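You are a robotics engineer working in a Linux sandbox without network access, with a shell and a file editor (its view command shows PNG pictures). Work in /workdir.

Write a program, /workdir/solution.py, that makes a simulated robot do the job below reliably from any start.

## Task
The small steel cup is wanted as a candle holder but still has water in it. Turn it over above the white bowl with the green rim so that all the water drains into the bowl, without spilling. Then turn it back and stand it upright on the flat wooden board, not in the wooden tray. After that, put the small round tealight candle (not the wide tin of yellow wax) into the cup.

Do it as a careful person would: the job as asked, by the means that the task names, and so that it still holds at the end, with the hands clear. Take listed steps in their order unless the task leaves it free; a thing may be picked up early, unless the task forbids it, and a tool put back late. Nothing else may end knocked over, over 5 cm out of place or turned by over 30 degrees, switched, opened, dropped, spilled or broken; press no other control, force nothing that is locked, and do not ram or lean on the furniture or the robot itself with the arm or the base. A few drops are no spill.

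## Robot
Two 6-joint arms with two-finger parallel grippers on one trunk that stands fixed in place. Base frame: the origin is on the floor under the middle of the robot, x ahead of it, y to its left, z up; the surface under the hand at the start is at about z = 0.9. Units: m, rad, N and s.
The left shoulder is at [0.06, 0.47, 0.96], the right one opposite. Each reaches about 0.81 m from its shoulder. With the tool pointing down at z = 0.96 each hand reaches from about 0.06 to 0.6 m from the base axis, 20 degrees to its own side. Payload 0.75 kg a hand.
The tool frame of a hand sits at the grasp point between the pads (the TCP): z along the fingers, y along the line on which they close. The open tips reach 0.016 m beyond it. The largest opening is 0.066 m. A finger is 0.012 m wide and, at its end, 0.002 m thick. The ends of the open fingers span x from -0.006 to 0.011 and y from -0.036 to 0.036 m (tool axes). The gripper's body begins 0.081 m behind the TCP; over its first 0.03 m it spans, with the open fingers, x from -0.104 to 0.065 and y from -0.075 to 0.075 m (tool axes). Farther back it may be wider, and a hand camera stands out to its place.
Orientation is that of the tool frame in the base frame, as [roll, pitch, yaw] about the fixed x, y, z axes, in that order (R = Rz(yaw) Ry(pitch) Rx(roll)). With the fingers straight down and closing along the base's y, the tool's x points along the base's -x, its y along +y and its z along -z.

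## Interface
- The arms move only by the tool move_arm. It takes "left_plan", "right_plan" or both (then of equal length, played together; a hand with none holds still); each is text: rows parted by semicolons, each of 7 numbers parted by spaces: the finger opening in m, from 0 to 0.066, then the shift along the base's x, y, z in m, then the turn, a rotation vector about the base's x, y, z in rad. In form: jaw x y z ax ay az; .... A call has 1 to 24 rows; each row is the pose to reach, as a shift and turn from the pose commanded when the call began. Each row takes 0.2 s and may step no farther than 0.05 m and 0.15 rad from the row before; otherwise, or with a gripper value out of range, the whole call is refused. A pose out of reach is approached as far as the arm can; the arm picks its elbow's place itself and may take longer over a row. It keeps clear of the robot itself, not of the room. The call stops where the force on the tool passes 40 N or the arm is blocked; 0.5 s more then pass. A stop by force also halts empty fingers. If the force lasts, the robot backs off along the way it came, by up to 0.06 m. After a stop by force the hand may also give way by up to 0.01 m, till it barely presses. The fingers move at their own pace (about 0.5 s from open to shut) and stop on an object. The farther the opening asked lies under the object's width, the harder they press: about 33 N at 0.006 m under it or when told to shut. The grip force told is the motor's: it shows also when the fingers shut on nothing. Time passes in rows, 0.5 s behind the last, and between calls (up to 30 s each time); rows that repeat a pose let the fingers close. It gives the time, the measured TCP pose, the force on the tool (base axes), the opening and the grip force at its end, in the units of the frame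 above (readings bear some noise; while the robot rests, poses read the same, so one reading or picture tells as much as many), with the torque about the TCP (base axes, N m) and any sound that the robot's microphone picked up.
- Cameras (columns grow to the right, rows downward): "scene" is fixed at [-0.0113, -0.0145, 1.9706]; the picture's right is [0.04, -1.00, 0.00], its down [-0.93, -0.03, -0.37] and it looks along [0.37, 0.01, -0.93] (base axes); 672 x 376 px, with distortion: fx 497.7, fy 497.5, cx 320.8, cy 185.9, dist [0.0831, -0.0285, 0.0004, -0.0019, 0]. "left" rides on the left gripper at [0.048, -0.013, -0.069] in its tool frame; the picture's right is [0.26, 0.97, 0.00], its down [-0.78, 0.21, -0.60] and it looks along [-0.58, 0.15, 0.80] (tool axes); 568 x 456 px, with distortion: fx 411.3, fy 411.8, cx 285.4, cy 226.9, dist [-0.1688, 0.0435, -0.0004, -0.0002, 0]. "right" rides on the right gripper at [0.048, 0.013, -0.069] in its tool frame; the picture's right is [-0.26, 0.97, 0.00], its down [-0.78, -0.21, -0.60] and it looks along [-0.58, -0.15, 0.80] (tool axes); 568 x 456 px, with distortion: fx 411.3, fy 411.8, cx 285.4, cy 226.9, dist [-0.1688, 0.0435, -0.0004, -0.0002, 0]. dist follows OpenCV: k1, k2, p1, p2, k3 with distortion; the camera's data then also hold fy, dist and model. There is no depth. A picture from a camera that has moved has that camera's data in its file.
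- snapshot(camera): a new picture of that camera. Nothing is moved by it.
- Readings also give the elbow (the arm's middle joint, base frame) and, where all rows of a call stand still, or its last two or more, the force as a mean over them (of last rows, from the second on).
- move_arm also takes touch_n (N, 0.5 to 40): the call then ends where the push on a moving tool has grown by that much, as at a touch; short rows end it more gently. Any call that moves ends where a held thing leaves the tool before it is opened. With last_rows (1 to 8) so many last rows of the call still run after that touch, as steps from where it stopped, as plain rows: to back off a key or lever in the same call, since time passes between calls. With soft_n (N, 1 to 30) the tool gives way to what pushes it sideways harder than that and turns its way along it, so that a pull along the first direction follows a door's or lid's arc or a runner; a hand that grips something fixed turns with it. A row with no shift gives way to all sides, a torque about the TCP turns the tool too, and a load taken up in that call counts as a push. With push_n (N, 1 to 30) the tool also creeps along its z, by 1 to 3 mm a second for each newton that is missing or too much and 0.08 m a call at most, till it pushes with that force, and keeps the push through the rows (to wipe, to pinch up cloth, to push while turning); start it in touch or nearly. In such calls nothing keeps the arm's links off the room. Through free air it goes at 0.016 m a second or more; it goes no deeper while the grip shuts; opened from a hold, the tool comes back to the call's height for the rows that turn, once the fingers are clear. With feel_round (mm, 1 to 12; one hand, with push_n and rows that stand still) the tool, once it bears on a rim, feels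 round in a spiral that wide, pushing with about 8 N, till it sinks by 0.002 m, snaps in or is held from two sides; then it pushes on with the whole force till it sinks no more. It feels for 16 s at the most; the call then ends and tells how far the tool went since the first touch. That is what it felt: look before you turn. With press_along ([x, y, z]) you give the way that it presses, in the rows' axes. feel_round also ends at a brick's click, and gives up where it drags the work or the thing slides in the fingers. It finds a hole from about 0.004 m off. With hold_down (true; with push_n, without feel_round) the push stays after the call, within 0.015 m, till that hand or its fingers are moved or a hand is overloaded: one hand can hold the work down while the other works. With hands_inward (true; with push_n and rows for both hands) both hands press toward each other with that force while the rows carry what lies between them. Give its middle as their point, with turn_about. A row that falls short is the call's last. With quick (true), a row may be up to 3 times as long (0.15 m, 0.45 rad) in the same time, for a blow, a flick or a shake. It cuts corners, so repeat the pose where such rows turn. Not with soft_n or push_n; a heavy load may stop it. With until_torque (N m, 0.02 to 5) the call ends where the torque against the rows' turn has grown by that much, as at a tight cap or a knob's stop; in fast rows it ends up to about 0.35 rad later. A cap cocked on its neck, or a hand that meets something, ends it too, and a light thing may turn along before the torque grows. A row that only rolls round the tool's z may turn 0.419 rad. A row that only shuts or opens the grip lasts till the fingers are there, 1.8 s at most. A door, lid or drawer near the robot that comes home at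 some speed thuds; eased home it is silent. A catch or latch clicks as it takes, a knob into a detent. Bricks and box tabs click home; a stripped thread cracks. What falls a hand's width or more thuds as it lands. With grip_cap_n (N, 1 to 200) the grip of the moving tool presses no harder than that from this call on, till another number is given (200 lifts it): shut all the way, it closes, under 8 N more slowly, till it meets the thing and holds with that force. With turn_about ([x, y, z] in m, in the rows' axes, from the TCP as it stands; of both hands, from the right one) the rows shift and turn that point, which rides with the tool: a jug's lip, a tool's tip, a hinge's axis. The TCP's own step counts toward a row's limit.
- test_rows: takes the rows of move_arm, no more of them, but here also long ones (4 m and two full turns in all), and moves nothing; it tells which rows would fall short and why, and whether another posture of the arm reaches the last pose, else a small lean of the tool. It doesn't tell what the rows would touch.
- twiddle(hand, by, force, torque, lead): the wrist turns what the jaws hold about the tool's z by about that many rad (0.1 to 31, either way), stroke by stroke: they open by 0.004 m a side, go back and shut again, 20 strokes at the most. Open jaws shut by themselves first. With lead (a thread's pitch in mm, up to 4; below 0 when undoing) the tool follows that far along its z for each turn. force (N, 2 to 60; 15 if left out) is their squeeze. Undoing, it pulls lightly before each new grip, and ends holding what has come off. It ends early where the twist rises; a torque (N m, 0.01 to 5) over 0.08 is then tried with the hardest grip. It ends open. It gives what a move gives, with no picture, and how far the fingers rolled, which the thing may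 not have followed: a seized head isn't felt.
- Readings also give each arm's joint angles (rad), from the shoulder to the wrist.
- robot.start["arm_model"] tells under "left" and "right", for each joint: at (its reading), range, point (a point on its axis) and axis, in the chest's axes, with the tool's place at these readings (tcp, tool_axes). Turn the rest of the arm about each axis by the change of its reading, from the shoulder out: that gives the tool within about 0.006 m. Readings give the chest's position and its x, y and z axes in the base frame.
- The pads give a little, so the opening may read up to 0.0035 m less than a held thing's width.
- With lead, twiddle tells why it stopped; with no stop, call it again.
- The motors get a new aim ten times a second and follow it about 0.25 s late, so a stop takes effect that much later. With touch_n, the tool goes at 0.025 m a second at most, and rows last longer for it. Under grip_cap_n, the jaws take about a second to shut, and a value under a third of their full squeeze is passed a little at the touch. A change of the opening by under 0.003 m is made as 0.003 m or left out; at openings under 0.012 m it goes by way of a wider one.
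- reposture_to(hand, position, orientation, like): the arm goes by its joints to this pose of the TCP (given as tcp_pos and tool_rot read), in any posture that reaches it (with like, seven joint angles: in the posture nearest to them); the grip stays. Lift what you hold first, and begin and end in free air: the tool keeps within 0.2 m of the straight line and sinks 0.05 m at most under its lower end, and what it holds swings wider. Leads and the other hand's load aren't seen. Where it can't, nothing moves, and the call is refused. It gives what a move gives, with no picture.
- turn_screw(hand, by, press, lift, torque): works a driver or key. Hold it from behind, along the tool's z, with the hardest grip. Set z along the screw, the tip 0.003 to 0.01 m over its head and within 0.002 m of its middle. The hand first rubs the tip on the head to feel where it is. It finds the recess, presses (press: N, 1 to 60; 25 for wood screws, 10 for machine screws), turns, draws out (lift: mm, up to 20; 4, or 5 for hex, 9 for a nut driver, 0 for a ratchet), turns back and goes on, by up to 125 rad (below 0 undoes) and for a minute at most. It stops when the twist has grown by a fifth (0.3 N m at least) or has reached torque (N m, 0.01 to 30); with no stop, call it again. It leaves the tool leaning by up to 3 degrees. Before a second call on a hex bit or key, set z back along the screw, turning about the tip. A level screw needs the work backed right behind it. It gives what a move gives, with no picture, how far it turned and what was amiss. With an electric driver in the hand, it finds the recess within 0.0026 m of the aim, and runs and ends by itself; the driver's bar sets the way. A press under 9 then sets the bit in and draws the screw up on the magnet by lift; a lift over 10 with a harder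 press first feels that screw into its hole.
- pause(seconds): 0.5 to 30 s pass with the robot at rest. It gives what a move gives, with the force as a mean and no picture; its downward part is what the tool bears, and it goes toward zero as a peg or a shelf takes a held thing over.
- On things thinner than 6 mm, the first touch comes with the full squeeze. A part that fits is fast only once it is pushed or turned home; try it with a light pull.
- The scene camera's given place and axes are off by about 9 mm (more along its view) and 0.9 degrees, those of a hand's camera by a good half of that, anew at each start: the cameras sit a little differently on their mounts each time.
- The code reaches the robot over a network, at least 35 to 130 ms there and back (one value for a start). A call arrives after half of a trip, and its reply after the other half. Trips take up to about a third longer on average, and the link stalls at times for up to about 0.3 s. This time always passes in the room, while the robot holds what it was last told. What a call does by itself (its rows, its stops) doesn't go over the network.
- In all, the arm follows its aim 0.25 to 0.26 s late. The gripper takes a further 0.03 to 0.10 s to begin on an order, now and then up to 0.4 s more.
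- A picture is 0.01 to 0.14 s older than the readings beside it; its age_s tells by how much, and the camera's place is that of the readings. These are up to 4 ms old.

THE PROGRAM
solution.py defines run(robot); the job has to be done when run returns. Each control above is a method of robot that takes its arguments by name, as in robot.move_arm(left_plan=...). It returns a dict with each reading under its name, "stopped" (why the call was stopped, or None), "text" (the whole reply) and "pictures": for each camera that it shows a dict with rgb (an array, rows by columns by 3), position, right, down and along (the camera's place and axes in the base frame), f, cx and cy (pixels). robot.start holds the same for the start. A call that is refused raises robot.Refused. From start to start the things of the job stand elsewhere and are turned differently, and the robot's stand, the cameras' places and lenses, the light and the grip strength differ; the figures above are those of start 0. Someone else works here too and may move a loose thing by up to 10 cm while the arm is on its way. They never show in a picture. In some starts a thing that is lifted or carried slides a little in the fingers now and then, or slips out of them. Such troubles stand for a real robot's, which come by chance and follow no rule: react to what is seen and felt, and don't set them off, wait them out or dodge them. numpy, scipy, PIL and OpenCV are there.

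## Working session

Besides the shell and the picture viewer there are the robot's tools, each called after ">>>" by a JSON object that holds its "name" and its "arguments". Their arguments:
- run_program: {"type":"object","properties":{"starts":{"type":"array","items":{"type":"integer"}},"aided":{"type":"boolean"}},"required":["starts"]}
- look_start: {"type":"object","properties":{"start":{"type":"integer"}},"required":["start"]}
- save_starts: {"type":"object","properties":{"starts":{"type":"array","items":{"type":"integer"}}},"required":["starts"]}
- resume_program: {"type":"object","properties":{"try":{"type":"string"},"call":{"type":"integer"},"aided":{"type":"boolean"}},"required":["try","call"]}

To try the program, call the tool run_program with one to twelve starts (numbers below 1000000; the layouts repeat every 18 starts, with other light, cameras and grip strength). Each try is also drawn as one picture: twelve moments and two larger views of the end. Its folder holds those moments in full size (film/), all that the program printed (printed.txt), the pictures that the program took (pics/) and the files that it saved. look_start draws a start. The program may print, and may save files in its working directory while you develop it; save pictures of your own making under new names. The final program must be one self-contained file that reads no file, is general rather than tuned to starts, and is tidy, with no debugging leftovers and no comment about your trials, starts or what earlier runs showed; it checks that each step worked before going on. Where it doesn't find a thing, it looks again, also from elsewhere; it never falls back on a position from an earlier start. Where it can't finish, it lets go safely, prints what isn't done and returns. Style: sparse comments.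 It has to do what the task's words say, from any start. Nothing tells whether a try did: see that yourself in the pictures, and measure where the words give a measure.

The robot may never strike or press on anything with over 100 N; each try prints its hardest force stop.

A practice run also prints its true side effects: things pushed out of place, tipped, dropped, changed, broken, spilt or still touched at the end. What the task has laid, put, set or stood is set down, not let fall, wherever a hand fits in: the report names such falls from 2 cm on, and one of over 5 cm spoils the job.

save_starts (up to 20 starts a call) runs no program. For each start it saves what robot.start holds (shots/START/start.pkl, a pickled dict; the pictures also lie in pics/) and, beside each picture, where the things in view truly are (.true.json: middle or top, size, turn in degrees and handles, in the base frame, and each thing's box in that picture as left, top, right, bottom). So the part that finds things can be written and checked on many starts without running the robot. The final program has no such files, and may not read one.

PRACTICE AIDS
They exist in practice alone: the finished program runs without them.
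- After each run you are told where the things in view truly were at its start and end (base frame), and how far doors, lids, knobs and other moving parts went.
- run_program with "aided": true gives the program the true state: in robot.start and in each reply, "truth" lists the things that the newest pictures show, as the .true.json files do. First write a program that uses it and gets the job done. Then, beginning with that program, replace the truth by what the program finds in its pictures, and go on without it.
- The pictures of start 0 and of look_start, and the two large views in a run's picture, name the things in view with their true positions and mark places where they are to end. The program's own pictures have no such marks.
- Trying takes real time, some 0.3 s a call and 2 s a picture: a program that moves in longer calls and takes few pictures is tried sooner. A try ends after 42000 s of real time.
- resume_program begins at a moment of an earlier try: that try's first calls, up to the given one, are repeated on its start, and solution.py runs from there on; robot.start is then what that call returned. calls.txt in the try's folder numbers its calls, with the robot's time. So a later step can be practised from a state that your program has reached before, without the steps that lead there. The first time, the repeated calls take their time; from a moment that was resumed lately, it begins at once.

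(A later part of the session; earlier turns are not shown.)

```bash
cd /workdir/runs; cut -c1-200 013_start3/log.txt | sed -n '18,200p' | grep -v "notice\|check_hold" | head -110
```

```text
[13 22s] move l to [452. 285. 918.] err [-1.4 -0.1  0.5] rot 0.3 w 66.1 within 0.003
[14 22s] fit cup [450. 256. 937.] off [-1.4 -4.3  2.3] axis [-2.1 -3.5] sup 0.82 shown 1.00 true [0.467, 0.26, 0.925] tilt 0
[14 22s] register [-5.9 16.3  0. ]
[15 24s] move l to [451. 256. 920.] err [-1.7 -0.8 -0.2] rot 0.4 w 66.1 within 0.002
[16 26s] grip (0, 200) w 50.0 at [449.9 255.  919.8]
[17 28s] move l to [450. 255. 945.] err [-2.   0.  -2.4] rot 0.9 w 52.2
[18 28s] fit cup [447. 239. 963.] off [ -1.7 -17.5   3.9] axis [-4.5  1.6] sup 0.57 shown 0.80 true [0.459, 0.255, 0.935] tilt 34
[20 36s] move l to [ 353.   74. 1040.] err [-6.9 -1.2 -2.9] rot 1.9 w 54.2
[21 36s] fit cup [ 359.   72. 1052.] off [14.2 -3.  -2.1] axis [ 2.4 -5.6] sup 0.63 shown 0.83 true [0.343, 0.081, 1.0] tilt 19
[22 36s] fit bowl [460. 100. 975.] off [17.6 -9.9 19.7] axis [-5.1 -2.7] sup 0.84 shown 0.33 true [0.458, 0.113, 0.928] tilt 0
[22 36s] register [5.7 3.1 0. ]
[26 42s] move l to [ 452.  107. 1013.] err [-1.2  1.4 -6.2] rot 0.6 w 54.2 within 0.006
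[27 42s] fit bowl [462. 107. 956.] off [ 7.9 10.3  1.4] axis [-2.2 -5. ] sup 0.75 shown 0.27 true [0.458, 0.113, 0.928] tilt 0
[27 42s] register [11.6  8.9  0. ]
[31 52s] DEV 160 read centre [ 453.3   96.5 1166.8] tilt 160 cup true [0.475, 0.132, 1.173] tilt 137 bowl true [0.458, 0.113, 0.928] tilt 0 tea true [0.285, 0.027, 0.91] tilt 0
[34 60s] STEP stand_cup
[35 60s] fit cup [ 473.  113. 1005.] off [15.9 -8.5 -6. ] axis [  7.1 -11.8] sup 0.56 shown 0.82 true [0.457, 0.13, 0.962] tilt 19
[36 60s] likeness 0.97
[37 65s] move l to [ 406. -137. 1038.] err [-7.6 16.  -2.7] rot 0.3 w 53.6
[38 65s] fit cup [ 402. -133. 1053.] off [  4.  -13.9   1.1] axis [-5.5 -1. ] sup 0.62 shown 0.74 true [0.4, -0.115, 1.008] tilt 22
[39 68s] move l to [ 406. -137.  967.] err [ 0.  -1.3  3.4] rot 1.0 w 53.2 within 0.004
[40 68s] likeness 0.96
[42 70s] lower True z 968.2 bottom 935.0
[43 71s] grip (0.066,) w 66.1 at [ 403.7 -137.5  944.5]
[44 74s] move l to [ 385. -106. 1014.] err [-0.  -0.5  4.2] rot 0.2 w 66.1
[45 74s] fit cup [ 400. -127.  968.] off [ -3.5  11.4 -17.1] axis [-5.1 -5.6] sup 0.88 shown 0.64 true [0.406, -0.124, 0.945] tilt 0
[47 81s] move l to [ 300.  470. 1160.] err [4.2 4.1 4.6] rot 1.6 w 66.1
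[48 81s] likeness 0.81
[48 81s] STEP insert_tealight
[49 81s] likeness 0.81
[50 81s] PICK right tealight pitch 90 slew 0
[50 81s] grip (0.066,) w 66.1 at [ 300.7 -469.8 1158.4]
[52 88s] move r to [ 280.    2. 1000.] err [-2.1 -0.9 -0.4] rot 0.6 w 66.1
[53 88s] fit tealight [278.  29. 924.] off [-9.5  8.6  8.6] axis [ 1.9 -1.3] sup 0.85 shown 1.00 true [0.285, 0.027, 0.91] tilt 0
[54 89s] move r to [279.  28. 969.] err [-1.2  2.3 -1.3] rot 0.4 w 66.1 within 0.004
[55 89s] fit tealight [280.  28. 922.] off [ 1.5 -0.8 -1.4] axis [ 2.9 -1.8] sup 0.88 shown 1.00 true [0.285, 0.027, 0.91] tilt 0
[59 94s] move r to [283.  31. 944.] err [-0.7 -0.8  1.1] rot 0.2 w 66.1 within 0.003
[60 94s] fit tealight [280.  27. 922.] off [ 0.3 -0.8  0.2] axis [ 2.8 -1.5] sup 0.82 shown 1.00 true [0.285, 0.027, 0.91] tilt 0
[60 94s] register [ 3.9 15.9  0. ]
[63 97s] move r to [282.  31. 930.] err [-0.3  0.7 -1.2] rot 0.2 w 66.1 within 0.002
[64 99s] grip (0, 12) w 36.7 at [281.6  32.5 933.7]
[65 101s] move r to [282.  32. 959.] err [ 0.2 -0.2 -8.3] rot 0.7 w 36.7
[66 101s] fit tealight [278.  28. 940.] off [-2.   1.   0.6] axis [ 5.7 -0.3] sup 0.82 shown 0.81 true [0.281, 0.028, 0.927] tilt 1
[67 104s] move r to [ 368.  -69. 1055.] err [-1.7  1.8  5.6] rot 0.6 w 36.7
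[68 104s] fit tealight [ 362.  -71. 1049.] off [ 0.1 -0.6 -0.6] axis [ 1.1 -1.6] sup 0.84 shown 0.81 true [0.365, -0.071, 1.038] tilt 3
[69 104s] fit cup [ 392. -116.  977.] off [-8.4 12.6  6.8] axis [-6.6  3. ] sup 0.81 shown 0.72 true [0.406, -0.124, 0.945] tilt 0
[69 104s] register [-14.5  33.1   0. ]
[73 109s] move r to [ 386. -107. 1021.] err [0.  3.  3.9] rot 0.6 w 36.7 within 0.002
[74 109s] fit tealight [ 382. -108. 1014.] off [-0.3  0.4 -0. ] axis [ 0.7 -1.2] sup 0.88 shown 0.80 true [0.386, -0.108, 1.003] tilt 3
[75 109s] fit cup [ 401. -120.  971.] off [18.9 -8.9 -0.4] axis [ 1.7 -0.5] sup 0.93 shown 0.54 true [0.406, -0.124, 0.945] tilt 0
[79 113s] move r to [ 405. -117. 1009.] err [-1.3 -0.1  2. ] rot 0.2 w 36.7 within 0.002
[80 113s] fit tealight [ 400. -121. 1000.] off [ 0.2 -0.1  0.1] axis [ 1.3 -0.9] sup 0.86 shown 0.80 true [0.404, -0.121, 0.989] tilt 3
[81 113s] fit cup [ 404. -122.  967.] off [ 2.8 -1.3 -4.7] axis [-0.6 -0.4] sup 0.93 shown 0.60 true [0.406, -0.124, 0.945] tilt 0
[82 115s] move r to [ 408. -118.  998.] err [-1.3  0.2  0.4] rot 0.6 w 36.7 within 0.0015
[83 117s] move r to [ 408. -118.  972.] err [1.3 1.4 9.2] rot 1.4 w 36.4
[84 117s] DEV 0 read centre [ 405.4 -119.9  962.1] tilt 1 cup true [0.406, -0.122, 0.945] tilt 0 bowl true [0.465, 0.117, 0.928] tilt 0 tea true [0.409, -0.12, 0.959] tilt 3
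[84 117s] FAILED
[84 117s] STEP recover
[85 118s] grip (0.066,) w 66.1 at [ 305.3  475.2 1165.7]
[85 118s] STEP insert_tealight
[86 118s] likeness 0.96
[86 118s] FAILED
[86 118s] STEP recover
[87 120s] grip (0.066,) w 66.1 at [ 305.3  475.2 1165.6]
[87 120s] STEP stand_cup
[88 120s] likeness 0.96
[89 124s] move r to [ 264. -206. 1066.] err [-0.4  3.1 -2.7] rot 0.8 w 36.4
[90 124s] fit tealight [ 259. -207. 1052.] off [-0.4  0.4 -0.7] axis [0.  0.3] sup 0.82 shown 0.81 true [0.266, -0.209, 1.042] tilt 4
[91 126s] STOPPED stopped in row 5 (right hand): the held thing left the tool; the commanded pose is now the measured one
[91 126s] HEARD heard: thud
[91 126s] move TROUBLE the right arm stopped in row 5 (right hand): the held thing left the tool; the commanded pose is now the measured one
[91 126s] FAILED
[91 126s] STEP recover
[92 128s] grip (0.066,) w 66.1 at [ 305.4  475.3 1165.6]
[93 131s] move r to [ 300. -470. 1160.] err [-1.4 -0.6  2.5] rot 0.1 w 0.0
[94 132s] grip (0.066,) w 65.8 at [ 298.8 -471.1 1163.2]
[94 132s] STEP stand_cup
[95 132s] likeness 0.82
[95 132s] PICK right cup pitch 68 slew 0
[95 132s] grip (0.066,) w 65.8 at [ 298.8 -471.1 1163.2]
[96 136s] move r to [ 353. -142. 1039.] err [ 0.7 -0.9 -5.7] rot 1.3 w 65.8
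[97 136s] fit cup [ 401. -121.  973.] off [ 18.9 -11.2   2.7] axis [ 2.2 -2.2] sup 0.89 shown 1.00 true [0.406, -0.122, 0.945] tilt 0
[98 138s] move r to [ 384. -141. 1005.] err [-1.9  0.8  0.1] rot 0.4 w 65.8 within 0.004
[99 138s] fit cup [ 403. -122.  974.] off [ 2.3 -1.2  1.5] axis [ 2.4 -2.4] sup 0.90 shown 1.00 true [0.406, -0.122, 0.945] tilt 0
[102 142s] move r to [ 388. -138.  957.] err [0.6 0.4 1. ] rot 0.3 w 65.8 within 0.003
[103 142s] fit cup [ 405. -126.  974.] off [ 1.4 -3.6 -0.2] axis [ 1.8 -2.7] sup 0.87 shown 1.00 true [0.406, -0.122, 0.945] tilt 0
[103 142s] register [ 8.1 17.1  0. ]
[104 144s] move r to [ 390. -142.  957.] err [ 0.5 -0.7 -1.7] rot 0.4 w 65.8 within 0.002
[105 146s] move r to [ 406. -124.  957.] err [ 0.5 -0.4  0.2] rot 0.3 w 65.8 within 0.002
[106 147s] grip (0, 200) w 53.6 at [ 406.2 -123.   957.4]
[107 149s] move r to [ 406. -123.  982.] err [-0.4  1.  -2.2] rot 0.4 w 53.6
[108 149s] fit cup [ 403. -124.  996.] off [-1.3  0.4 -0.4] axis [-0.1 -3.6] sup 0.89 shown 0.62 true [0.406, -0.121, 0.968] tilt 0
[109 151s] move r to [ 420. -165. 1039.] err [-0.8  0.9  0.8] rot 0.4 w 53.6
[110 151s] fit cup [ 416. -165. 1055.] off [ 0.3  0.2 -0.5] axis [-2.1 -2.3] sup 0.90 shown 0.65 true [0.42, -0.164, 1.028] tilt 2
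[111 154s] move r to [ 419. -165.  968.] err [ 1.2 -1.2  0.6] rot 0.2 w 53.6 within 0.004
[112 154s] likeness 0.99
[116 158s] lower True z 956.5 bottom 922.2
[117 159s] grip (0.066,) w 65.5 at [ 421.6 -166.2  948.5]
[118 162s] move r to [ 399. -183. 1014.] err [-0.5  1.3  0.4] rot 0.3 w 65.5
[119 162s] fit cup [ 421. -163.  973.] off [0.7 3.1 0.8] axis [ 2.2 -2.9] sup 0.89 shown 0.91 true [0.423, -0.164, 0.945] tilt 0
[120 166s] move r to [ 300. -470. 1160.] err [ 0.5 -1.5  2.5] rot 0.7 w 65.5
[121 166s] likeness 0.82
[121 166s] STEP insert_tealight
[122 166s] likeness 0.82
[123 166s] PICK right tealight pitch 90 slew -15
[123 166s] grip (0.066,) w 65.5 at [ 300.5 -471.5 1162.5]
[124 170s] move r to [ 252. -222. 1000.] err [ 1.4 -0.   1.5] rot 0.4 w 65.5
[125 170s] fit tealight [ 259. -206.  920.] off [-8.7  3.8  5. ] axis [2.2 0.3] sup 0.90 shown 1.00 true [0.267, -0.211, 0.91] tilt 0
[126 172s] move r to [ 260. -206.  965.] err [-0.9  0.7 -1.1] rot 0.1 w 65.5 within 0.004
[127 172s] fit tealight [ 260. -208.  920.] off [ 0.7 -1.5 -0.1] axis [ 3.5 -1.7] sup 0.84 shown 1.00 true [0.267, -0.211, 0.91] tilt 0
```

```bash
cd /workdir; ls; ls runs | tail -20; cd dev; ls; wc -l parts/*; cat build.sh; cat devlog.py
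```

```text
dev
pics
runs
shots
solution.py
start0
003_start1
003_start10
003_start13
003_start14
003_start15
003_start3
003_start7
003_start9
005_start0
005_start4
006_start3
007_start3
008_start11
008_start3
009_start11
010_start11
011_start11
012_start11
013_start11
013_start3
build.sh
d_fit_old.txt
devlog.py
exp_pour.py
fing.py
fing2.py
fing3.py
fits.py
geo.py
logmont.py
mkexp.sh
mont.py
parts
rect.py
sol.py
t_b.py
t_board.py
t_chart.py
t_chart2.py
t_choice.py
t_dim.py
t_fit.py
t_one.py
t_pert.py
t_plan.py
t_scene.py
t_side.py
wet.py
   55 parts/a_head.py
  102 parts/b_view.py
  115 parts/c_find.py
  165 parts/d_fit.py
  118 parts/e_kin.py
   64 parts/f_room.py
  176 parts/g_arm.py
  137 parts/h_plan.py
  371 parts/i_job.py
 1303 total
#!/bin/sh
# build.sh        -> dev/sol.py ; build.sh dev -> solution.py with logging ; build.sh final -> clean solution.py
cd /workdir/dev; cat parts/*.py > sol.py
[ "$1" = dev ] && cat sol.py devlog.py > ../solution.py
[ "$1" = final ] && cp sol.py ../solution.py
python3 -c "import sol"


# ======== development logging
import pickle as _pk, time as _tm
_L = {"n": 0, "fits": [], "f": open("log.txt", "w"), "clock": 0, "truth": None, "scenes": []}
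np.set_printoptions(precision=1, suppress=True, linewidth=200)
def _log(*a):
    print(f"[{_L['n']} {_L['clock']:.0f}s]", *a, file=_L["f"], flush=True)
class _Proxy:
    def __init__(s, r): s.r = r; s.start = r.start; s.Refused = r.Refused
    def __getattr__(s, k):
        def call(**kw):
            o = getattr(s.r, k)(**kw); _L["n"] += 1; _L["clock"] = o.get("clock", _L["clock"])
            if o.get("truth"): _L["truth"] = o["truth"]
            if o.get("stopped"): _log("STOPPED", o["stopped"])
            if "heard" in o.get("text", "") and k != "snapshot": _log("HEARD", o["text"][o["text"].index("heard"):].split("\n")[0][:60])
            if k == "snapshot" and kw["camera"] == "scene": _L["scenes"].append((_L["n"], o["pictures"]["scene"], o.get("truth")))
            return o
        return call
def _truth(name):
    for t in _L["truth"] or []:
        if name in t["name"] and "centre" in t: return f"true {t['centre']} tilt {t.get('tilt')}"
    return ""
_fit = fit_round
def fit_round(view, thing, guess, search, axis=UP, **kw):
    s = _fit(view, thing, guess, search, axis, **kw)
    _log("fit", thing.name, (s.top * 1000).round(), "off", (s.top - guess) * 1000, "axis", np.degrees(s.axis[:2]), f"sup {s.support:.2f} shown {s.shown:.2f}", _truth(thing.name))
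    _L["fits"].append(dict(n=_L["n"], view=dict(vars(view)), thing=thing.name, guess=guess, search=search, axis=axis, kw=kw, seen=tuple(s)))
    return s
def _wrap(cls, name, show):
    old = getattr(cls, name)
    def new(self, *a, **k):
        try:
            r = old(self, *a, **k)
        except Trouble as t:
            _log(name, "TROUBLE", t); raise
        m = show(self, r, *a, **k)
        if m: _log(name, m)
        return r
    setattr(cls, name, new)
def _mv(s, r, *p, **k):
    e = (s.position - p[-1][0]) * 1000
    return f"{s.side[0]} to {(p[-1][0] * 1000).round()} err {e} rot {np.degrees(np.linalg.norm(rotvec(s.axes @ p[-1][1].T))):.1f} w {s.width * 1000:.1f}" + (f" within {k['within']}" if k.get("within") else "")
_wrap(Arm, "move", _mv)
_wrap(Arm, "lower", lambda s, r, *a: f"{r} z {s.position[2] * 1000:.1f} bottom {(s.position + s.axes @ s.held.top)[2] * 1000 - s.held.thing.height * 1000:.1f}")
_wrap(Arm, "grip", lambda s, r, *a: f"{a} w {s.width * 1000:.1f} at {s.position * 1000}")
_wrap(Arm, "calibrate", lambda s, r: f"{r} {s.mount * 1000}")
_wrap(Job, "check_hold", lambda s, r, arm: f"top {arm.held.top * 1000} pitch {np.degrees(arm.held.pitch):.0f} w {arm.width * 1000:.1f}")
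_wrap(Job, "notice", lambda s, r, v, t: f"{getattr(t, 'name', 'board')} {r} {((s.room.board.top if t is Board else s.room.tops[t]) * 1000).round() if r else ''} {_truth(getattr(t, 'name', 'board'))}")
_wrap(Job, "register", lambda s, r, *a: f"{s.shift * 1000}")
_pick = Job.pick
def _p(s, arm, thing, stance, heading):
    _log("PICK", arm.side, thing.name, f"pitch {np.degrees(np.arcsin(-stance[2, 2])):.0f} slew {np.degrees(heading - arm.linkage.heading(s.room.tops[thing])):.0f}")
    return _pick(s, arm, thing, stance, heading)
Job.pick = _p
def _dev(job, arm, tilt):
    if not _L["truth"]: return
    arm.picture(); h = arm.held; ax = arm.axes @ h.axis
    _log("DEV", tilt, "read centre", (arm.position + arm.axes @ h.top - h.thing.height / 2 * ax) * 1000, f"tilt {np.degrees(np.arccos(ax[2])):.0f}", "cup", _truth("cup"), "bowl", _truth("bowl"), "tea", _truth("tealight"))
_like = likeness
def likeness(*a):
    r = _like(*a); _log("likeness", round(float(r), 2)); return r
_att = attempt
def attempt(robot, action):
    _log("STEP", getattr(action, "__name__", "")); r = _att(robot, action)
    if not r: _log("FAILED")
    return r
_run = run
def run(robot):
    try:
        _run(_Proxy(robot))
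    finally:
        _log("END")
        _pk.dump(dict(fits=_L["fits"], scenes=_L["scenes"]), open("log.pkl", "wb"))
```

```bash
cd /workdir/dev; cat parts/a_head.py parts/b_view.py parts/c_find.py
```

```text
"""Empty the steel cup into the bowl, stand it on the board and put the tealight into it."""
from collections import namedtuple
from itertools import product

import cv2
import numpy as np
from scipy import ndimage
from scipy.interpolate import CubicSpline
from scipy.optimize import least_squares
from scipy.spatial.transform import Rotation

UP = np.array([0.0, 0.0, 1.0])
TABLE = 0.9
BACK = 0.52  # large things farther away than this count as tall
BOARD_SIZE = np.array([0.24, 0.16])
BOARD_HEIGHT = 0.02

Round = namedtuple("Round", "name radius foot height")
CUP = Round("cup", 0.0297, 0.0237, 0.050)
BOWL = Round("bowl", 0.061, 0.040, 0.055)
TEALIGHT = Round("tealight", 0.0187, 0.0187, 0.015)
CUP_MOUTH = 0.0283

OPEN = 0.066
# Outline of a fingertip in the tool frame; y counts from the finger's inner face.
FINGER_EDGES = np.array([[[11.97, 8.06, 1.0], [9.01, 2.1, 15.3]],
                         [[8.5, -0.1, 16.0], [0.5, -0.1, 16.0]],
                         [[-1.26, -0.07, 14.6], [-6.12, 1.29, 1.0]]]) / 1000


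class Trouble(Exception):
    """A step that could not be done."""


def turn(axis, angle):
    return cv2.Rodrigues(np.asarray(axis, float) * angle)[0]


def rotvec(matrix):
    return Rotation.from_matrix(matrix).as_rotvec()


def unit(vector):
    return vector / (np.linalg.norm(vector, axis=-1, keepdims=True) + 1e-12)


def ring(count):
    angles = np.arange(count) * 2 * np.pi / count
    return np.stack([np.cos(angles), np.sin(angles), np.zeros(count)], -1)


def apart(a, b):
    return float(np.hypot(a[0] - b[0], a[1] - b[1]))


# ---------------------------------------------------------------- pictures

CELL = 0.002
MAP_X = np.arange(0.10, 0.80, CELL)
MAP_Y = np.arange(-0.66, 0.66, CELL)
MAP = np.dstack(np.meshgrid(MAP_X, MAP_Y, indexing="ij"))


def sample(image, pixels):
    pixels = np.asarray(pixels, np.float32)
    flat = pixels.reshape(-1, pixels.shape[-2], 2)
    values = cv2.remap(image, flat, None, cv2.INTER_LINEAR, borderMode=cv2.BORDER_REPLICATE)
    return values.reshape(pixels.shape[:-1] + image.shape[2:])


def shifted(image, rows, cols):
    """The image as seen from (rows, cols) further on, zero outside."""
    matrix = np.float32([[1, 0, -cols], [0, 1, -rows]])
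    return cv2.warpAffine(image, matrix, image.shape[1::-1])


def disc(radius):
    return cv2.getStructuringElement(cv2.MORPH_ELLIPSE, (2 * radius + 1, 2 * radius + 1))


def opened(mask, radius):
    return cv2.morphologyEx(mask.astype(np.uint8), cv2.MORPH_OPEN, disc(radius)) > 0


def colour_features(rgb, blur):
    """Log brightness, redness and yellowness."""
    r, g, b = np.log(cv2.GaussianBlur(rgb.astype(np.float32), (0, 0), blur) + 20).transpose(2, 0, 1)
    return np.dstack([(r + g + b) / 3, 1.5 * (r - g), 1.5 * (g - b)])


def gradients(image):
    """Change per pixel along columns and along rows."""
    return cv2.Sobel(image, cv2.CV_32F, 1, 0) / 8, cv2.Sobel(image, cv2.CV_32F, 0, 1) / 8


def edge_strength(across, along, half):
    """From 0 to 1: how clear an edge is, given the colour change across it and along it."""
    size = np.maximum(np.linalg.norm(across, axis=-1) - np.linalg.norm(along, axis=-1), 0)
    return size / (size + half)


class View:
    """A picture with the place of its camera and a mask of what the robot leaves in sight."""

    def __init__(self, picture, fixed=False):
        self.fixed = fixed
        self.rgb = np.asarray(picture["rgb"])
        self.position = np.array(picture["position"], float)
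        axes = np.array([picture["right"], picture["down"], picture["along"]], float).T
        self.axes = Rotation.from_matrix(axes).as_matrix()
        self.focal = np.array([picture["f"], picture.get("fy", picture["f"])], float)
        self.middle = np.array([picture["cx"], picture["cy"]], float)
        self.dist = np.array(picture.get("dist", np.zeros(5)), float)
        self.free = np.ones(self.rgb.shape[:2], np.uint8)

    def project(self, points):
        local = (points - self.position) @ self.axes
        depth = np.maximum(local[..., 2], 1e-3)
        x, y = local[..., 0] / depth, local[..., 1] / depth
        k1, k2, p1, p2, k3 = self.dist
        r2 = np.minimum(x * x + y * y, 1.5)
        radial = 1 + r2 * (k1 + r2 * (k2 + r2 * k3))
        bent = np.stack([x * radial + 2 * p1 * x * y + p2 * (r2 + 2 * x * x),
                         y * radial + p1 * (r2 + 2 * y * y) + 2 * p2 * x * y], -1)
        return np.clip(bent * self.focal + self.middle, -9000, 9000)

    def ray(self, pixel):
        matrix = np.array([[self.focal[0], 0, self.middle[0]], [0, self.focal[1], self.middle[1]], [0, 0, 1]])
        x, y = cv2.undistortPoints(np.array([[pixel]], float), matrix, self.dist)[0, 0]
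        return unit(self.axes @ [x, y, 1])

    def sees(self, pixels):
        pixels = np.asarray(pixels, np.float32)
        flat = pixels.reshape(-1, pixels.shape[-2], 2)
        return cv2.remap(self.free, flat, None, cv2.INTER_NEAREST).reshape(pixels.shape[:-1]) > 0

    def hide(self, points):
        hull = cv2.convexHull(self.project(points).round().astype(np.int32))
        cv2.fillConvexPoly(self.free, hull, 0)

    def plane(self, height):
        """The picture laid onto a level plane (rows along x, columns along y) and where it is valid."""
        pixels = self.project(np.dstack([MAP, np.full(MAP.shape[:2], height)])).astype(np.float32)
        image = cv2.remap(self.rgb, pixels, None, cv2.INTER_CUBIC, borderMode=cv2.BORDER_REPLICATE)
        return image, self.sees(pixels)


def map_point(row, col, height):
    return np.array([MAP_X[0] + row * CELL, MAP_Y[0] + col * CELL, height])


def peaks(score, spacing, count):
    rows, cols = np.nonzero((score == ndimage.maximum_filter(score, spacing)) & (score > 0))
    order = np.argsort(-score[rows, cols])[:count]
    return list(zip(rows[order], cols[order]))


Board = namedtuple("Board", "top yaw")


def looks_like(thing, score, middle, border, around):
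    """Judges an outline's score and the colours in its middle, at its border and around it."""
    brighter, _, yellower = middle - around
    if thing is CUP:
        wall = border - around
        return score > 0.4 and yellower < -0.12 and wall[0] < -0.3 and wall[1] > -0.27 and around[2] > 0.25
    if thing is BOWL:
        return score > 0.72 and brighter > 0 and yellower < -0.12
    return score > 0.68 and 0.03 < brighter < 0.75 and yellower < 0.06 and around[2] > 0.25


def find_round(view, thing):
    """Where the top of such a thing shows if it stands on the table, the likeliest place first."""
    height = TABLE + thing.height
    image, valid = view.plane(height)
    features = colour_features(image, 0.7)
    # The cup is darker than what lies around it, the other two are whiter.
    tone = -features[..., 0] if thing is CUP else features[..., 0] - features[..., 1:].sum(-1) * 0.5
    by_col, by_row = gradients(tone)
    inner = cv2.erode(valid.astype(np.uint8), np.ones((3, 3), np.uint8)).astype(np.float32)
    radius = thing.radius / CELL
    scales = (0.95, 0.975, 1.0, 1.025, 1.05) if thing is BOWL else (0.92, 1.0, 1.08)
    total = np.zeros((len(scales),) + tone.shape, np.float32)
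    seen = np.zeros_like(total)
    directions = ring(32)[:, :2]
    for dr, dc in directions:
        drop = np.maximum(-(by_row * dr + by_col * dc) - np.abs(by_row * dc - by_col * dr), 0)
        edge = drop / (drop + 0.03) * inner
        for k, scale in enumerate(scales):
            total[k] += shifted(edge, dr * radius * scale, dc * radius * scale)
            seen[k] += shifted(inner, dr * radius * scale, dc * radius * scale)
    score = (total / np.maximum(seen, 14 if thing is BOWL else 22)).max(0)
    score[MAP_X > (0.72 if thing is BOWL else 0.645)] = 0

    def colour(row, col, *shares):
        pixels = np.concatenate([[col, row] + directions * radius * share for share in shares])
        good = sample(inner, pixels) > 0.5
        return np.median(sample(features, pixels)[good], 0) if good.any() else np.full(3, np.nan)

    outside = (1.3, 1.5) if thing is BOWL else (1.4, 1.7, 2.0)
    return [map_point(*cell, height) for cell in peaks(score, int(radius), 12)
            if looks_like(thing, score[cell], colour(*cell, 0.2, 0.4, 0.6, 0.7), colour(*cell, 0.8),
                          colour(*cell, *outside))]


def find_board(view, slack=1):
    """A plain rectangle of the board's size, or None. Its edges may be off by `slack` cells."""
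    image, valid = view.plane(TABLE + BOARD_HEIGHT)
    features = colour_features(image, 0.7)
    by_col, by_row = gradients(features)
    inner = cv2.erode(valid.astype(np.uint8), np.ones((5, 5), np.uint8)).astype(np.float32)
    size = np.hypot(np.linalg.norm(by_col, axis=-1), np.linalg.norm(by_row, axis=-1))
    busy = np.clip(size / 0.04, 0, 1) ** 2 * inner
    half = (BOARD_SIZE / 2 / CELL).round().astype(int)
    side = int(np.hypot(*inner.shape)) // 2 * 2
    best, board = 0.28, None
    for yaw in np.radians(np.arange(0, 90, 2.0)):
        c, s = np.cos(yaw), np.sin(yaw)
        first, second = by_row * c + by_col * s, by_col * c - by_row * s
        layers = np.dstack([edge_strength(first, second, 0.02) * inner,
                            edge_strength(second, first, 0.02) * inner, busy, inner]).astype(np.float32)
        to_map = np.array([[c, s, 0], [-s, c, 0]])
        to_map[:, 2] = np.array(inner.shape[::-1]) / 2 - to_map[:, :2] @ [side / 2, side / 2]
        turned = cv2.warpAffine(layers, to_map, (side, side), flags=cv2.INTER_LINEAR | cv2.WARP_INVERSE_MAP)
        across_rows, across_cols, clutter, known = cv2.split(turned)
        across_rows = cv2.dilate(across_rows, np.ones((2 * slack + 1, 1), np.uint8)) * known
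        across_cols = cv2.dilate(across_cols, np.ones((1, 2 * slack + 1), np.uint8)) * known
        for (rows, cols), extra in ((half, 0), (half[::-1], np.pi / 2)):
            wide, tall = (2 * cols - 5, 1), (1, 2 * rows - 5)
            ends = (cv2.blur(across_rows, wide) + 0.02) / (cv2.blur(known, wide) + 0.1)
            flanks = (cv2.blur(across_cols, tall) + 0.02) / (cv2.blur(known, tall) + 0.1)
            sides = np.stack([np.roll(ends, rows, 0), np.roll(ends, -rows, 0),
                              np.roll(flanks, cols, 1), np.roll(flanks, -cols, 1)])
            face = (2 * cols - 9 - 2 * slack, 2 * rows - 9 - 2 * slack)
            shown = cv2.blur(known, face)
            score = 0.6 * sides.mean(0) + 0.4 * sides.min(0) - cv2.blur(clutter, face) / (shown + 1e-3)
            score[shown < 0.55] = -1
            row, col = np.unravel_index(score.argmax(), score.shape)
            x, y = to_map @ [col, row, 1]
            if score[row, col] > best and 0.2 < map_point(y, x, 0)[0] < 0.62:
                best, board = score[row, col], Board(map_point(y, x, TABLE + BOARD_HEIGHT), yaw + extra)
    return board


def likeness(before, after, region):
    """From 0 to 1: how alike the fine detail of a region of the map is in two views from one place."""
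    layers = []
    for view in (before, after):
        image, valid = view.plane(TABLE + BOARD_HEIGHT)
        region = region & (cv2.erode(valid.astype(np.uint8), disc(4)) > 0)
        layers.append(np.clip(colour_features(image, 0.8) - colour_features(image, 2.5), -0.04, 0.04))
    a, b = layers[0][region], layers[1][region]
    return np.sum(a * b) / np.sqrt(np.sum(a * a) * np.sum(b * b)) if region.sum() > 300 else 1.0


def find_clutter(view):
    """Masks on the map: the bare table, and what stands on the table or may do so unseen."""
    image, valid = view.plane(TABLE + BOARD_HEIGHT)
    features = colour_features(image, 1.0)
    change = features - np.median(features[valid & (MAP_X > 0.25)[:, None]], 0)
    foreign = (change[..., 0] < -1.0) | (np.abs(change[..., 1]) > 0.35) | (change[..., 2] < -0.35)
    # The table's grain runs along y and shadows are soft, so sharp changes along y are outlines.
    detail = np.linalg.norm(gradients(features - colour_features(image, 4.0))[0], axis=-1)
    outlines = detail > 0.011 + 2.2 * np.median(detail[valid])

    labels, _ = ndimage.label(opened(valid & ~foreign, 4))
    largest = labels == np.bincount(labels[labels > 0], minlength=2).argmax()
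    table = np.zeros(valid.shape, np.uint8)
    cv2.fillConvexPoly(table, cv2.convexHull(cv2.findNonZero(largest.astype(np.uint8))), 1)
    table = (cv2.erode(table, disc(4)) > 0) & valid
    things = opened(~opened(~((outlines | foreign) & table), 6), 1)
    return table & ~things, things | ((MAP_X > BACK)[:, None] & ~table)
```

```bash
cd /workdir/dev; cat parts/d_fit.py parts/e_kin.py parts/f_room.py
```

```text
def finger_outline(opening):
    """Points along both fingertips' outlines in the tool frame, with the edges' directions."""
    steps = np.linspace(0, 1, 10)[None, :, None]
    points = (FINGER_EDGES[:, :1] * (1 - steps) + FINGER_EDGES[:, 1:] * steps).reshape(-1, 3) + [0, opening / 2, 0]
    along = np.repeat(FINGER_EDGES[:, 1] - FINGER_EDGES[:, 0], 10, 0)
    mirror = np.array([1, -1, 1])
    return np.r_[points * mirror, points], np.r_[along * mirror, -along]


def fit_mount(view, opening):
    """How far the camera sits from its given place, from the fingertips; the view is in tool axes."""
    bright = cv2.GaussianBlur(view.rgb.max(2).astype(np.float32), (0, 0), 0.8)
    points, along = finger_outline(opening)
    tangent = view.project(points + 0.01 * along) - view.project(points)
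    normal = unit(np.c_[tangent[:, 1], -tangent[:, 0]])
    steps = np.arange(-0.017, 0.0171, 0.001)
    offsets = np.stack(np.meshgrid(steps, steps, steps[::2] * 1.2), -1).reshape(-1, 3) @ view.axes.T
    pixels = view.project(points[None] - offsets[:, None])
    tone = np.log(bright + 25)
    contrast = np.clip(sample(tone, pixels + 4 * normal) - sample(tone, pixels - 4 * normal), 0, 0.8)
    offset = offsets[contrast.mean(1).argmax()]
    for reach in (6, 3):
        across = np.arange(-reach, reach + 0.01, 0.25)
        pixels = view.project(points - offset)
        profile = sample(bright, pixels[:, None] + across[None, :, None] * normal[:, None])
        weight = np.gradient(profile, axis=1).clip(0) ** 3 + 1e-9
        edge = pixels + ((weight * across).sum(1) / weight.sum(1))[:, None] * normal
        fit = least_squares(lambda o: ((view.project(points - o) - edge) * normal).sum(1), offset,
                            loss="cauchy", f_scale=0.7, x_scale=0.001)
        offset = fit.x
    return offset, float(np.mean(np.abs(fit.fun) < 1.2))


Sighting = namedtuple("Sighting", "top axis support shown")


def outline_model(thing, eye):
    """Edge points and their directions about the middle of a thing's top, for an eye in the same frame."""
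    around = ring(112 if thing is BOWL else 56)
    tangents = np.cross(UP, around)
    taper = (thing.radius - thing.foot) / thing.height
    facing = (eye - thing.radius * around) @ -UP * taper + ((eye - thing.radius * around) * around).sum(1)
    walled = facing > 0
    radii = np.full(len(around), thing.radius)
    if thing is CUP:
        grazing = abs(eye[2]) < 0.75 * np.linalg.norm(eye)
        radii[walled | grazing] = CUP_MOUTH
    open_to_view = walled | (eye[2] > 0.12 * np.linalg.norm(eye))
    points, directions = [(around * radii[:, None])[open_to_view]], [tangents[open_to_view]]
    if thing is not BOWL:
        points.append(around[walled] * thing.foot - UP * thing.height)
        directions.append(tangents[walled])
    reach = np.hypot(*eye[:2])
    share = (thing.radius + taper * eye[2]) / max(reach, 1e-6)
    if thing is not BOWL and abs(share) < 0.7:
        depths = np.arange(0.004, thing.height - 0.002, 0.003)[:, None]
        for angle in np.arctan2(eye[1], eye[0]) + np.arccos(share) * np.array([-1, 1]):
            out = np.array([np.cos(angle), np.sin(angle), 0])
            points.append(out * (thing.radius - taper * depths) - UP * depths)
            directions.append(np.tile(-out * taper - UP, (len(depths), 1)))
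    return np.concatenate(points), np.concatenate(directions)


class Outline:
    """A round thing's edges in a hand picture. A state is the middle of its top and two angles of lean."""

    def __init__(self, view, thing, guess, axis):
        self.view, self.thing = view, thing
        level = unit(np.cross(axis, guess - view.position) + 1e-7 * view.axes[:, 0])
        self.upright = np.c_[level, np.cross(axis, level), axis]
        features = colour_features(view.rgb, 1.3)
        if thing is BOWL:
            features = features[..., :1] - 0.5 * features[..., 1:].sum(-1, keepdims=True)
        self.slopes = [slope.reshape(features.shape) for slope in gradients(features)]
        self.inner = cv2.erode(view.free, np.ones((7, 7), np.uint8), borderValue=0).astype(np.float32)

    def frame(self, state):
        return turn(self.upright[:, :2] @ state[3:], 1) @ self.upright

    def model(self, state):
        return outline_model(self.thing, (self.view.position - state[:3]) @ self.frame(state))

    def drawn(self, state, model):
        """The model's pixels and normals; those of a rim point inward."""
        frame = self.frame(state)
        points = state[:3] + model[0] @ frame.T
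        pixels = self.view.project(points)
        tangent = unit(self.view.project(points + 0.001 * model[1] @ frame.T) - pixels)
        return pixels, np.c_[tangent[:, 1], -tangent[:, 0]]

    def contrast(self, by_col, by_row, normal_col, normal_row):
        """How much more the colour changes across an edge than along it. The bowl must be whiter inside."""
        across = by_col * normal_col + by_row * normal_row
        across = across[..., 0] if self.thing is BOWL else np.linalg.norm(across, axis=-1)
        return (across - np.linalg.norm(by_row * normal_col - by_col * normal_row, axis=-1)).clip(0)

    def candidates(self, guess, search, lean, height):
        """Slides outlines of many sizes and leans over the picture; gives the best few that differ."""
        view = self.view
        sight, distance = unit(guess - view.position), np.linalg.norm(guess - view.position)
        radius = self.thing.radius / distance * view.focal[0]
        step = int(np.clip(radius / 24, 3, 7))
        reach = int(search / distance * view.focal[0] / step) + 1
        border = reach + 150
        layers = []
        for angle in np.arange(24 if self.thing is BOWL else 12) * np.pi / 12:
            size = self.contrast(*self.slopes, np.float32(np.cos(angle)), np.float32(np.sin(angle)))
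            edge = np.where(self.inner > 0, size / (size + (0.04 if self.thing is BOWL else 0.012)), 0.3)
            edge = cv2.blur(cv2.dilate(edge.astype(np.float32), np.ones((step, step), np.uint8)), (step, step))
            layers.append(np.pad(edge[::step, ::step], border, constant_values=0.3))
        steep = abs(sight @ self.upright[:, 2])
        sizes = min((height + search * (1 - steep ** 2)) / distance, 0.24)
        leans = np.linspace(-1.3 * lean, 1.3 * lean, 1 + 2 * round(lean * (1 - steep ** 2) * radius / step / 1.1))
        trials = []
        for scale, tilt, roll in product(np.linspace(1 - sizes, 1 + sizes, 2 * int(sizes / 0.03) + 3), leans, leans):
            state = np.r_[view.position + sight * distance * scale, tilt, roll]
            pixels, normals = self.drawn(state, self.model(state))
            kinds = np.round(np.arctan2(normals[:, 1], normals[:, 0]) / (np.pi / 12)).astype(int) % len(layers)
            cells = np.round(pixels / step).astype(int) + border - reach
            cells = np.clip(cells, 0, np.array(layers[0].shape[::-1]) - 2 * reach - 1)
            score = sum(layers[k][r:r + 2 * reach + 1, c:c + 2 * reach + 1] for k, (c, r) in zip(kinds, cells))
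            row, col = np.unravel_index(score.argmax(), score.shape)
            moved = view.ray(view.project(state[:3]) + step * np.array([col - reach, row - reach]))
            state[:3] = view.position + moved * distance * scale
            trials.append((score[row, col] / len(kinds), state))
        chosen = []
        for _, state in sorted(trials, key=lambda trial: -trial[0]):
            if all(np.linalg.norm(state[:3] - other[:3]) > 0.08 * distance * len(chosen) / 5 for other in chosen):
                chosen.append(state)
        return chosen[:5]

    def refine(self, state, guess, lean, height):
        eye = self.view.position
        for span in (12, 9, 7, 5, 3):
            model = self.model(state)
            across = np.arange(-span, span + 0.01, 0.5)
            pixels, normals = self.drawn(state, model)
            probes = pixels[:, None] + across[None, :, None] * normals[:, None]
            slopes = [sample(slope, probes).reshape(*probes.shape[:2], -1) for slope in self.slopes]
            size = self.contrast(*slopes, *normals.T[..., None, None])
            size = size * sample(self.inner, probes) * np.exp(-0.5 * (across / span) ** 2)
            weight = size ** 4 + 1e-20
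            edge = pixels + ((weight * across).sum(1) / weight.sum(1))[:, None] * normals
            trust = size.max(1) / (size.max(1) + 0.008)

            def misfit(trial):
                off = ((self.drawn(trial, model)[0] - edge) * normals).sum(1) * trust
                rise = (trial[:3] - eye) @ self.frame(trial)[:, 2] - (guess - eye) @ self.upright[:, 2]
                return np.r_[off / (1 + off ** 2) ** 0.25, 2.5 * trial[3:] / lean, 5 * rise / height]
            state = least_squares(misfit, state, x_scale=[0.001] * 3 + [0.02] * 2, max_nfev=6).x
        pixels = self.drawn(state, model)[0]
        shown = sample(self.inner, pixels) > 0.5
        near = np.abs(((pixels - edge) * normals).sum(1)) < 2
        support = float(np.sum(trust * near * shown) / max(shown.sum(), 20))
        return Sighting(state[:3], self.frame(state)[:, 2], support, float(shown.mean()))


def fit_round(view, thing, guess, search, axis=UP, lean=0.08, height=0.015):
    """Fits a round thing to a hand picture. The guess of its top's middle may be off by `search` sideways
    and by about `height` along its axis, that of the axis by about `lean`."""
    outline = Outline(view, thing, guess, axis)
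    results = [outline.refine(state, guess, lean, height) for state in outline.candidates(guess, search, lean, height)]
    return max(results, key=lambda result: result.support * min(result.shown + 0.7, 1))


# ---------------------------------------------------------------- the arm's geometry

def tool_axes(heading, pitch, roll=0.0):
    """The tool pointing along a heading, pitched down from level and rolled about its own z."""
    return turn(UP, heading) @ turn([0, 1, 0], np.pi / 2 + pitch) @ turn(UP, roll)


def swing(start, end):
    """The least turn that takes one direction to another."""
    normal = np.cross(start, end)
    return turn(unit(normal), np.arctan2(np.linalg.norm(normal), start @ end))


def ahead_of(axes):
    return unit(np.cross(axes[:, 1], UP))


def eased(count):
    share = np.arange(1, count + 1) / count
    return share * share * (3 - 2 * share)


JOINT_RANGE = np.array([[-2.4, -0.1, 0.5, -2.8, 0.25, -2.8], [2.4, 2.7, 2.6, 2.8, 2.0, 2.8]])
SPAN = 0.585


class Linkage:
    """Elbow-up kinematics. Joints: heading, upper arm's rise, elbow's bend, forearm roll, wrist bend, hand roll."""

    def __init__(self, model, chest):
        points = np.array(model["point"])
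        self.shoulder = points[1] + np.round(chest, 2)
        self.upper = np.linalg.norm(points[3] - points[1])
        self.fore = np.linalg.norm(points[5] - points[3])
        self.hand = np.linalg.norm(np.array(model["tcp"]) - points[5])

    def heading(self, point):
        return np.arctan2(point[1] - self.shoulder[1], point[0] - self.shoulder[0])

    def joints(self, position, axes):
        wrist = position - self.hand * axes[:, 2] - self.shoulder
        span = np.clip(np.linalg.norm(wrist), 0.05, self.upper + self.fore - 1e-6)
        heading = np.arctan2(wrist[1], wrist[0])
        bend = np.arccos((span ** 2 - self.upper ** 2 - self.fore ** 2) / (2 * self.upper * self.fore))
        rise = np.arctan2(wrist[2], np.hypot(*wrist[:2]))
        rise += np.arctan2(self.fore * np.sin(bend), self.upper + self.fore * np.cos(bend))
        m = tool_axes(heading, bend - rise).T @ axes
        return np.array([heading, rise, bend, np.arctan2(m[1, 2], m[0, 2]),
                         np.arccos(np.clip(m[2, 2], -1, 1)), np.arctan2(m[2, 1], -m[2, 0])])

    def strain(self, position, axes):
        """0 for an easy posture, 1 at the end of a joint's range, infinite beyond."""
        joints = self.joints(position, axes)
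        slack = np.minimum(joints - JOINT_RANGE[0], JOINT_RANGE[1] - joints).min()
        return np.inf if slack < 0 else max(1 - slack / 0.3, 0) ** 2

    def within_reach(self, position, axes):
        """The position, drawn in on its level as far as the arm's length demands."""
        wrist = position - self.hand * axes[:, 2] - self.shoulder
        excess = np.hypot(*wrist[:2]) - np.sqrt(max(SPAN ** 2 - wrist[2] ** 2, 0.01))
        return position - max(excess, 0) * unit(wrist * [1, 1, 0])

    def links(self, joints):
        """Elbow, wrist, TCP and the tool's axes."""
        heading, rise, bend, twist, flex, roll = joints
        forearm = tool_axes(heading, bend - rise)
        elbow = self.shoulder + self.upper * tool_axes(heading, -rise)[:, 2]
        wrist = elbow + self.fore * forearm[:, 2]
        axes = forearm @ turn(UP, twist) @ turn([0, 1, 0], flex) @ turn(UP, roll)
        return elbow, wrist, wrist + self.hand * axes[:, 2], axes



def block(xs, ys, zs):
    """Points over a box, about 0.025 apart."""
    spans = [np.linspace(a, b, int(np.ceil(abs(b - a) / 0.025)) + 1) for a, b in (xs, ys, zs)]
    return np.stack(np.meshgrid(*spans), -1).reshape(-1, 3)


def finger(opening, side):
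    back = np.repeat([0, 0.015, 0.04, 0.07, 0.097], 4)
    half = np.tile([-1, 1, -1, 1], 5) * (0.005 + 0.2 * back)
    thick = np.tile([0, 0, 1, 1], 5) * (0.0015 + 0.42 * back)
    return np.c_[0.004 + half, side * (opening / 2 + thick), 0.016 - back]


HAND_BODY = (block((-0.04, 0.04), (-0.078, 0.078), (-0.111, -0.081)),
             block((-0.115, -0.03), (-0.025, 0.025), (-0.15, -0.081)),
             block((0.04, 0.074), (-0.033, 0.033), (-0.099, -0.063)),
             np.concatenate([0.045 * ring(8) - UP * back for back in (0.13, 0.165, 0.2, 0.235)]))


def hand_parts(opening):
    """Convex parts of the hand as points in the tool frame."""
    return (finger(opening, -1), finger(opening, 1)) + HAND_BODY


def round_points(thing, top, axis=UP):
    across = unit(np.cross(axis, [0.1, 1, 0]))
    around = ring(12)[:, :2] @ [across, np.cross(axis, across)]
    return np.r_[top + thing.radius * around, top + thing.foot * around - thing.height * axis]


class Held:
    """A thing in the fingers: its top and axis in the tool frame, and the tool's axes that keep it upright."""

    def __init__(self, thing, top, axis):
        self.thing, self.top, self.axis = thing, top, axis
        self.pitch = np.arctan2(-axis[2], -axis[0])
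        self.stance = tool_axes(0, self.pitch)

    def pose(self, top, heading):
        axes = turn(UP, heading) @ self.stance
        return top - axes @ self.top, axes

    def points(self):
        return round_points(self.thing, self.top, self.axis)


# ---------------------------------------------------------------- what stands in the way

def board_margin(board, points):
    """How far inside the board's edges the points lie."""
    local = (points[..., :2] - board.top[:2]) @ turn(UP, board.yaw)[:2, :2]
    return (BOARD_SIZE / 2 - np.abs(local)).min(-1)


def distance_to(mask):
    """How far each cell is outside the mask; below zero inside it."""
    outside, inside = (cv2.distanceTransform(part.astype(np.uint8), cv2.DIST_L2, 5) for part in (~mask, mask))
    return (outside - inside) * CELL


class Room:
    """Where the things of the job are, and how far each spot of the map is from the clutter around them."""

    def __init__(self):
        self.tops = {}
        self.board = None
        self.origin = MAP[0, 0]
        self.bare = self.low = self.tall = None

    def chart(self, view):
        bare, things = find_clutter(view)
        known = board_margin(self.board, MAP) > -0.012
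        for thing, top in self.tops.items():
            known |= np.linalg.norm(MAP - top[:2], axis=-1) < thing.radius + 0.025
        things &= ~known
        self.origin = MAP[0, 0]
        self.bare = distance_to(~bare | known)
        self.low = distance_to(opened(things, 5))
        self.tall = distance_to(opened(things & (MAP_X > BACK)[:, None], 11))

    def shift(self, by):
        self.tops = {thing: top + by for thing, top in self.tops.items()}
        self.board = Board(self.board.top + by, self.board.yaw)
        self.origin = self.origin + by[:2]

    def lookup(self, chart, points):
        cells = (points[:, :2] - self.origin) / CELL
        return ndimage.map_coordinates(chart, cells.T, order=0, mode="nearest")

    def gaps(self, points, without):
        """For each obstacle, how far the points are beside it and above it."""
        layers = [(np.zeros(len(points)), TABLE),
                  (-board_margin(self.board, points), self.board.top[2]),
                  (self.lookup(self.low, points), TABLE + 0.06),
                  (self.lookup(self.tall, points), TABLE + 0.35)]
        layers += [(np.linalg.norm((points - top)[:, :2], axis=1) - thing.radius, top[2])
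                   for thing, top in self.tops.items() if thing not in without]
        return np.array([beside for beside, _ in layers]), np.array([points[:, 2] - top for _, top in layers])

    def crowding(self, points, *without):
        """From 0 with room to spare to over 1 at a touch; the table and the board don't count."""
        clear = np.maximum(*self.gaps(points, without))[2:].min()
        return max(1 - clear / 0.035, 0) ** 2

    def headroom(self, points, margin, *without):
        """The least height of the points over anything that is within `margin` of them sideways."""
        beside, above = self.gaps(points, without)
        return above[beside < margin].min()
```

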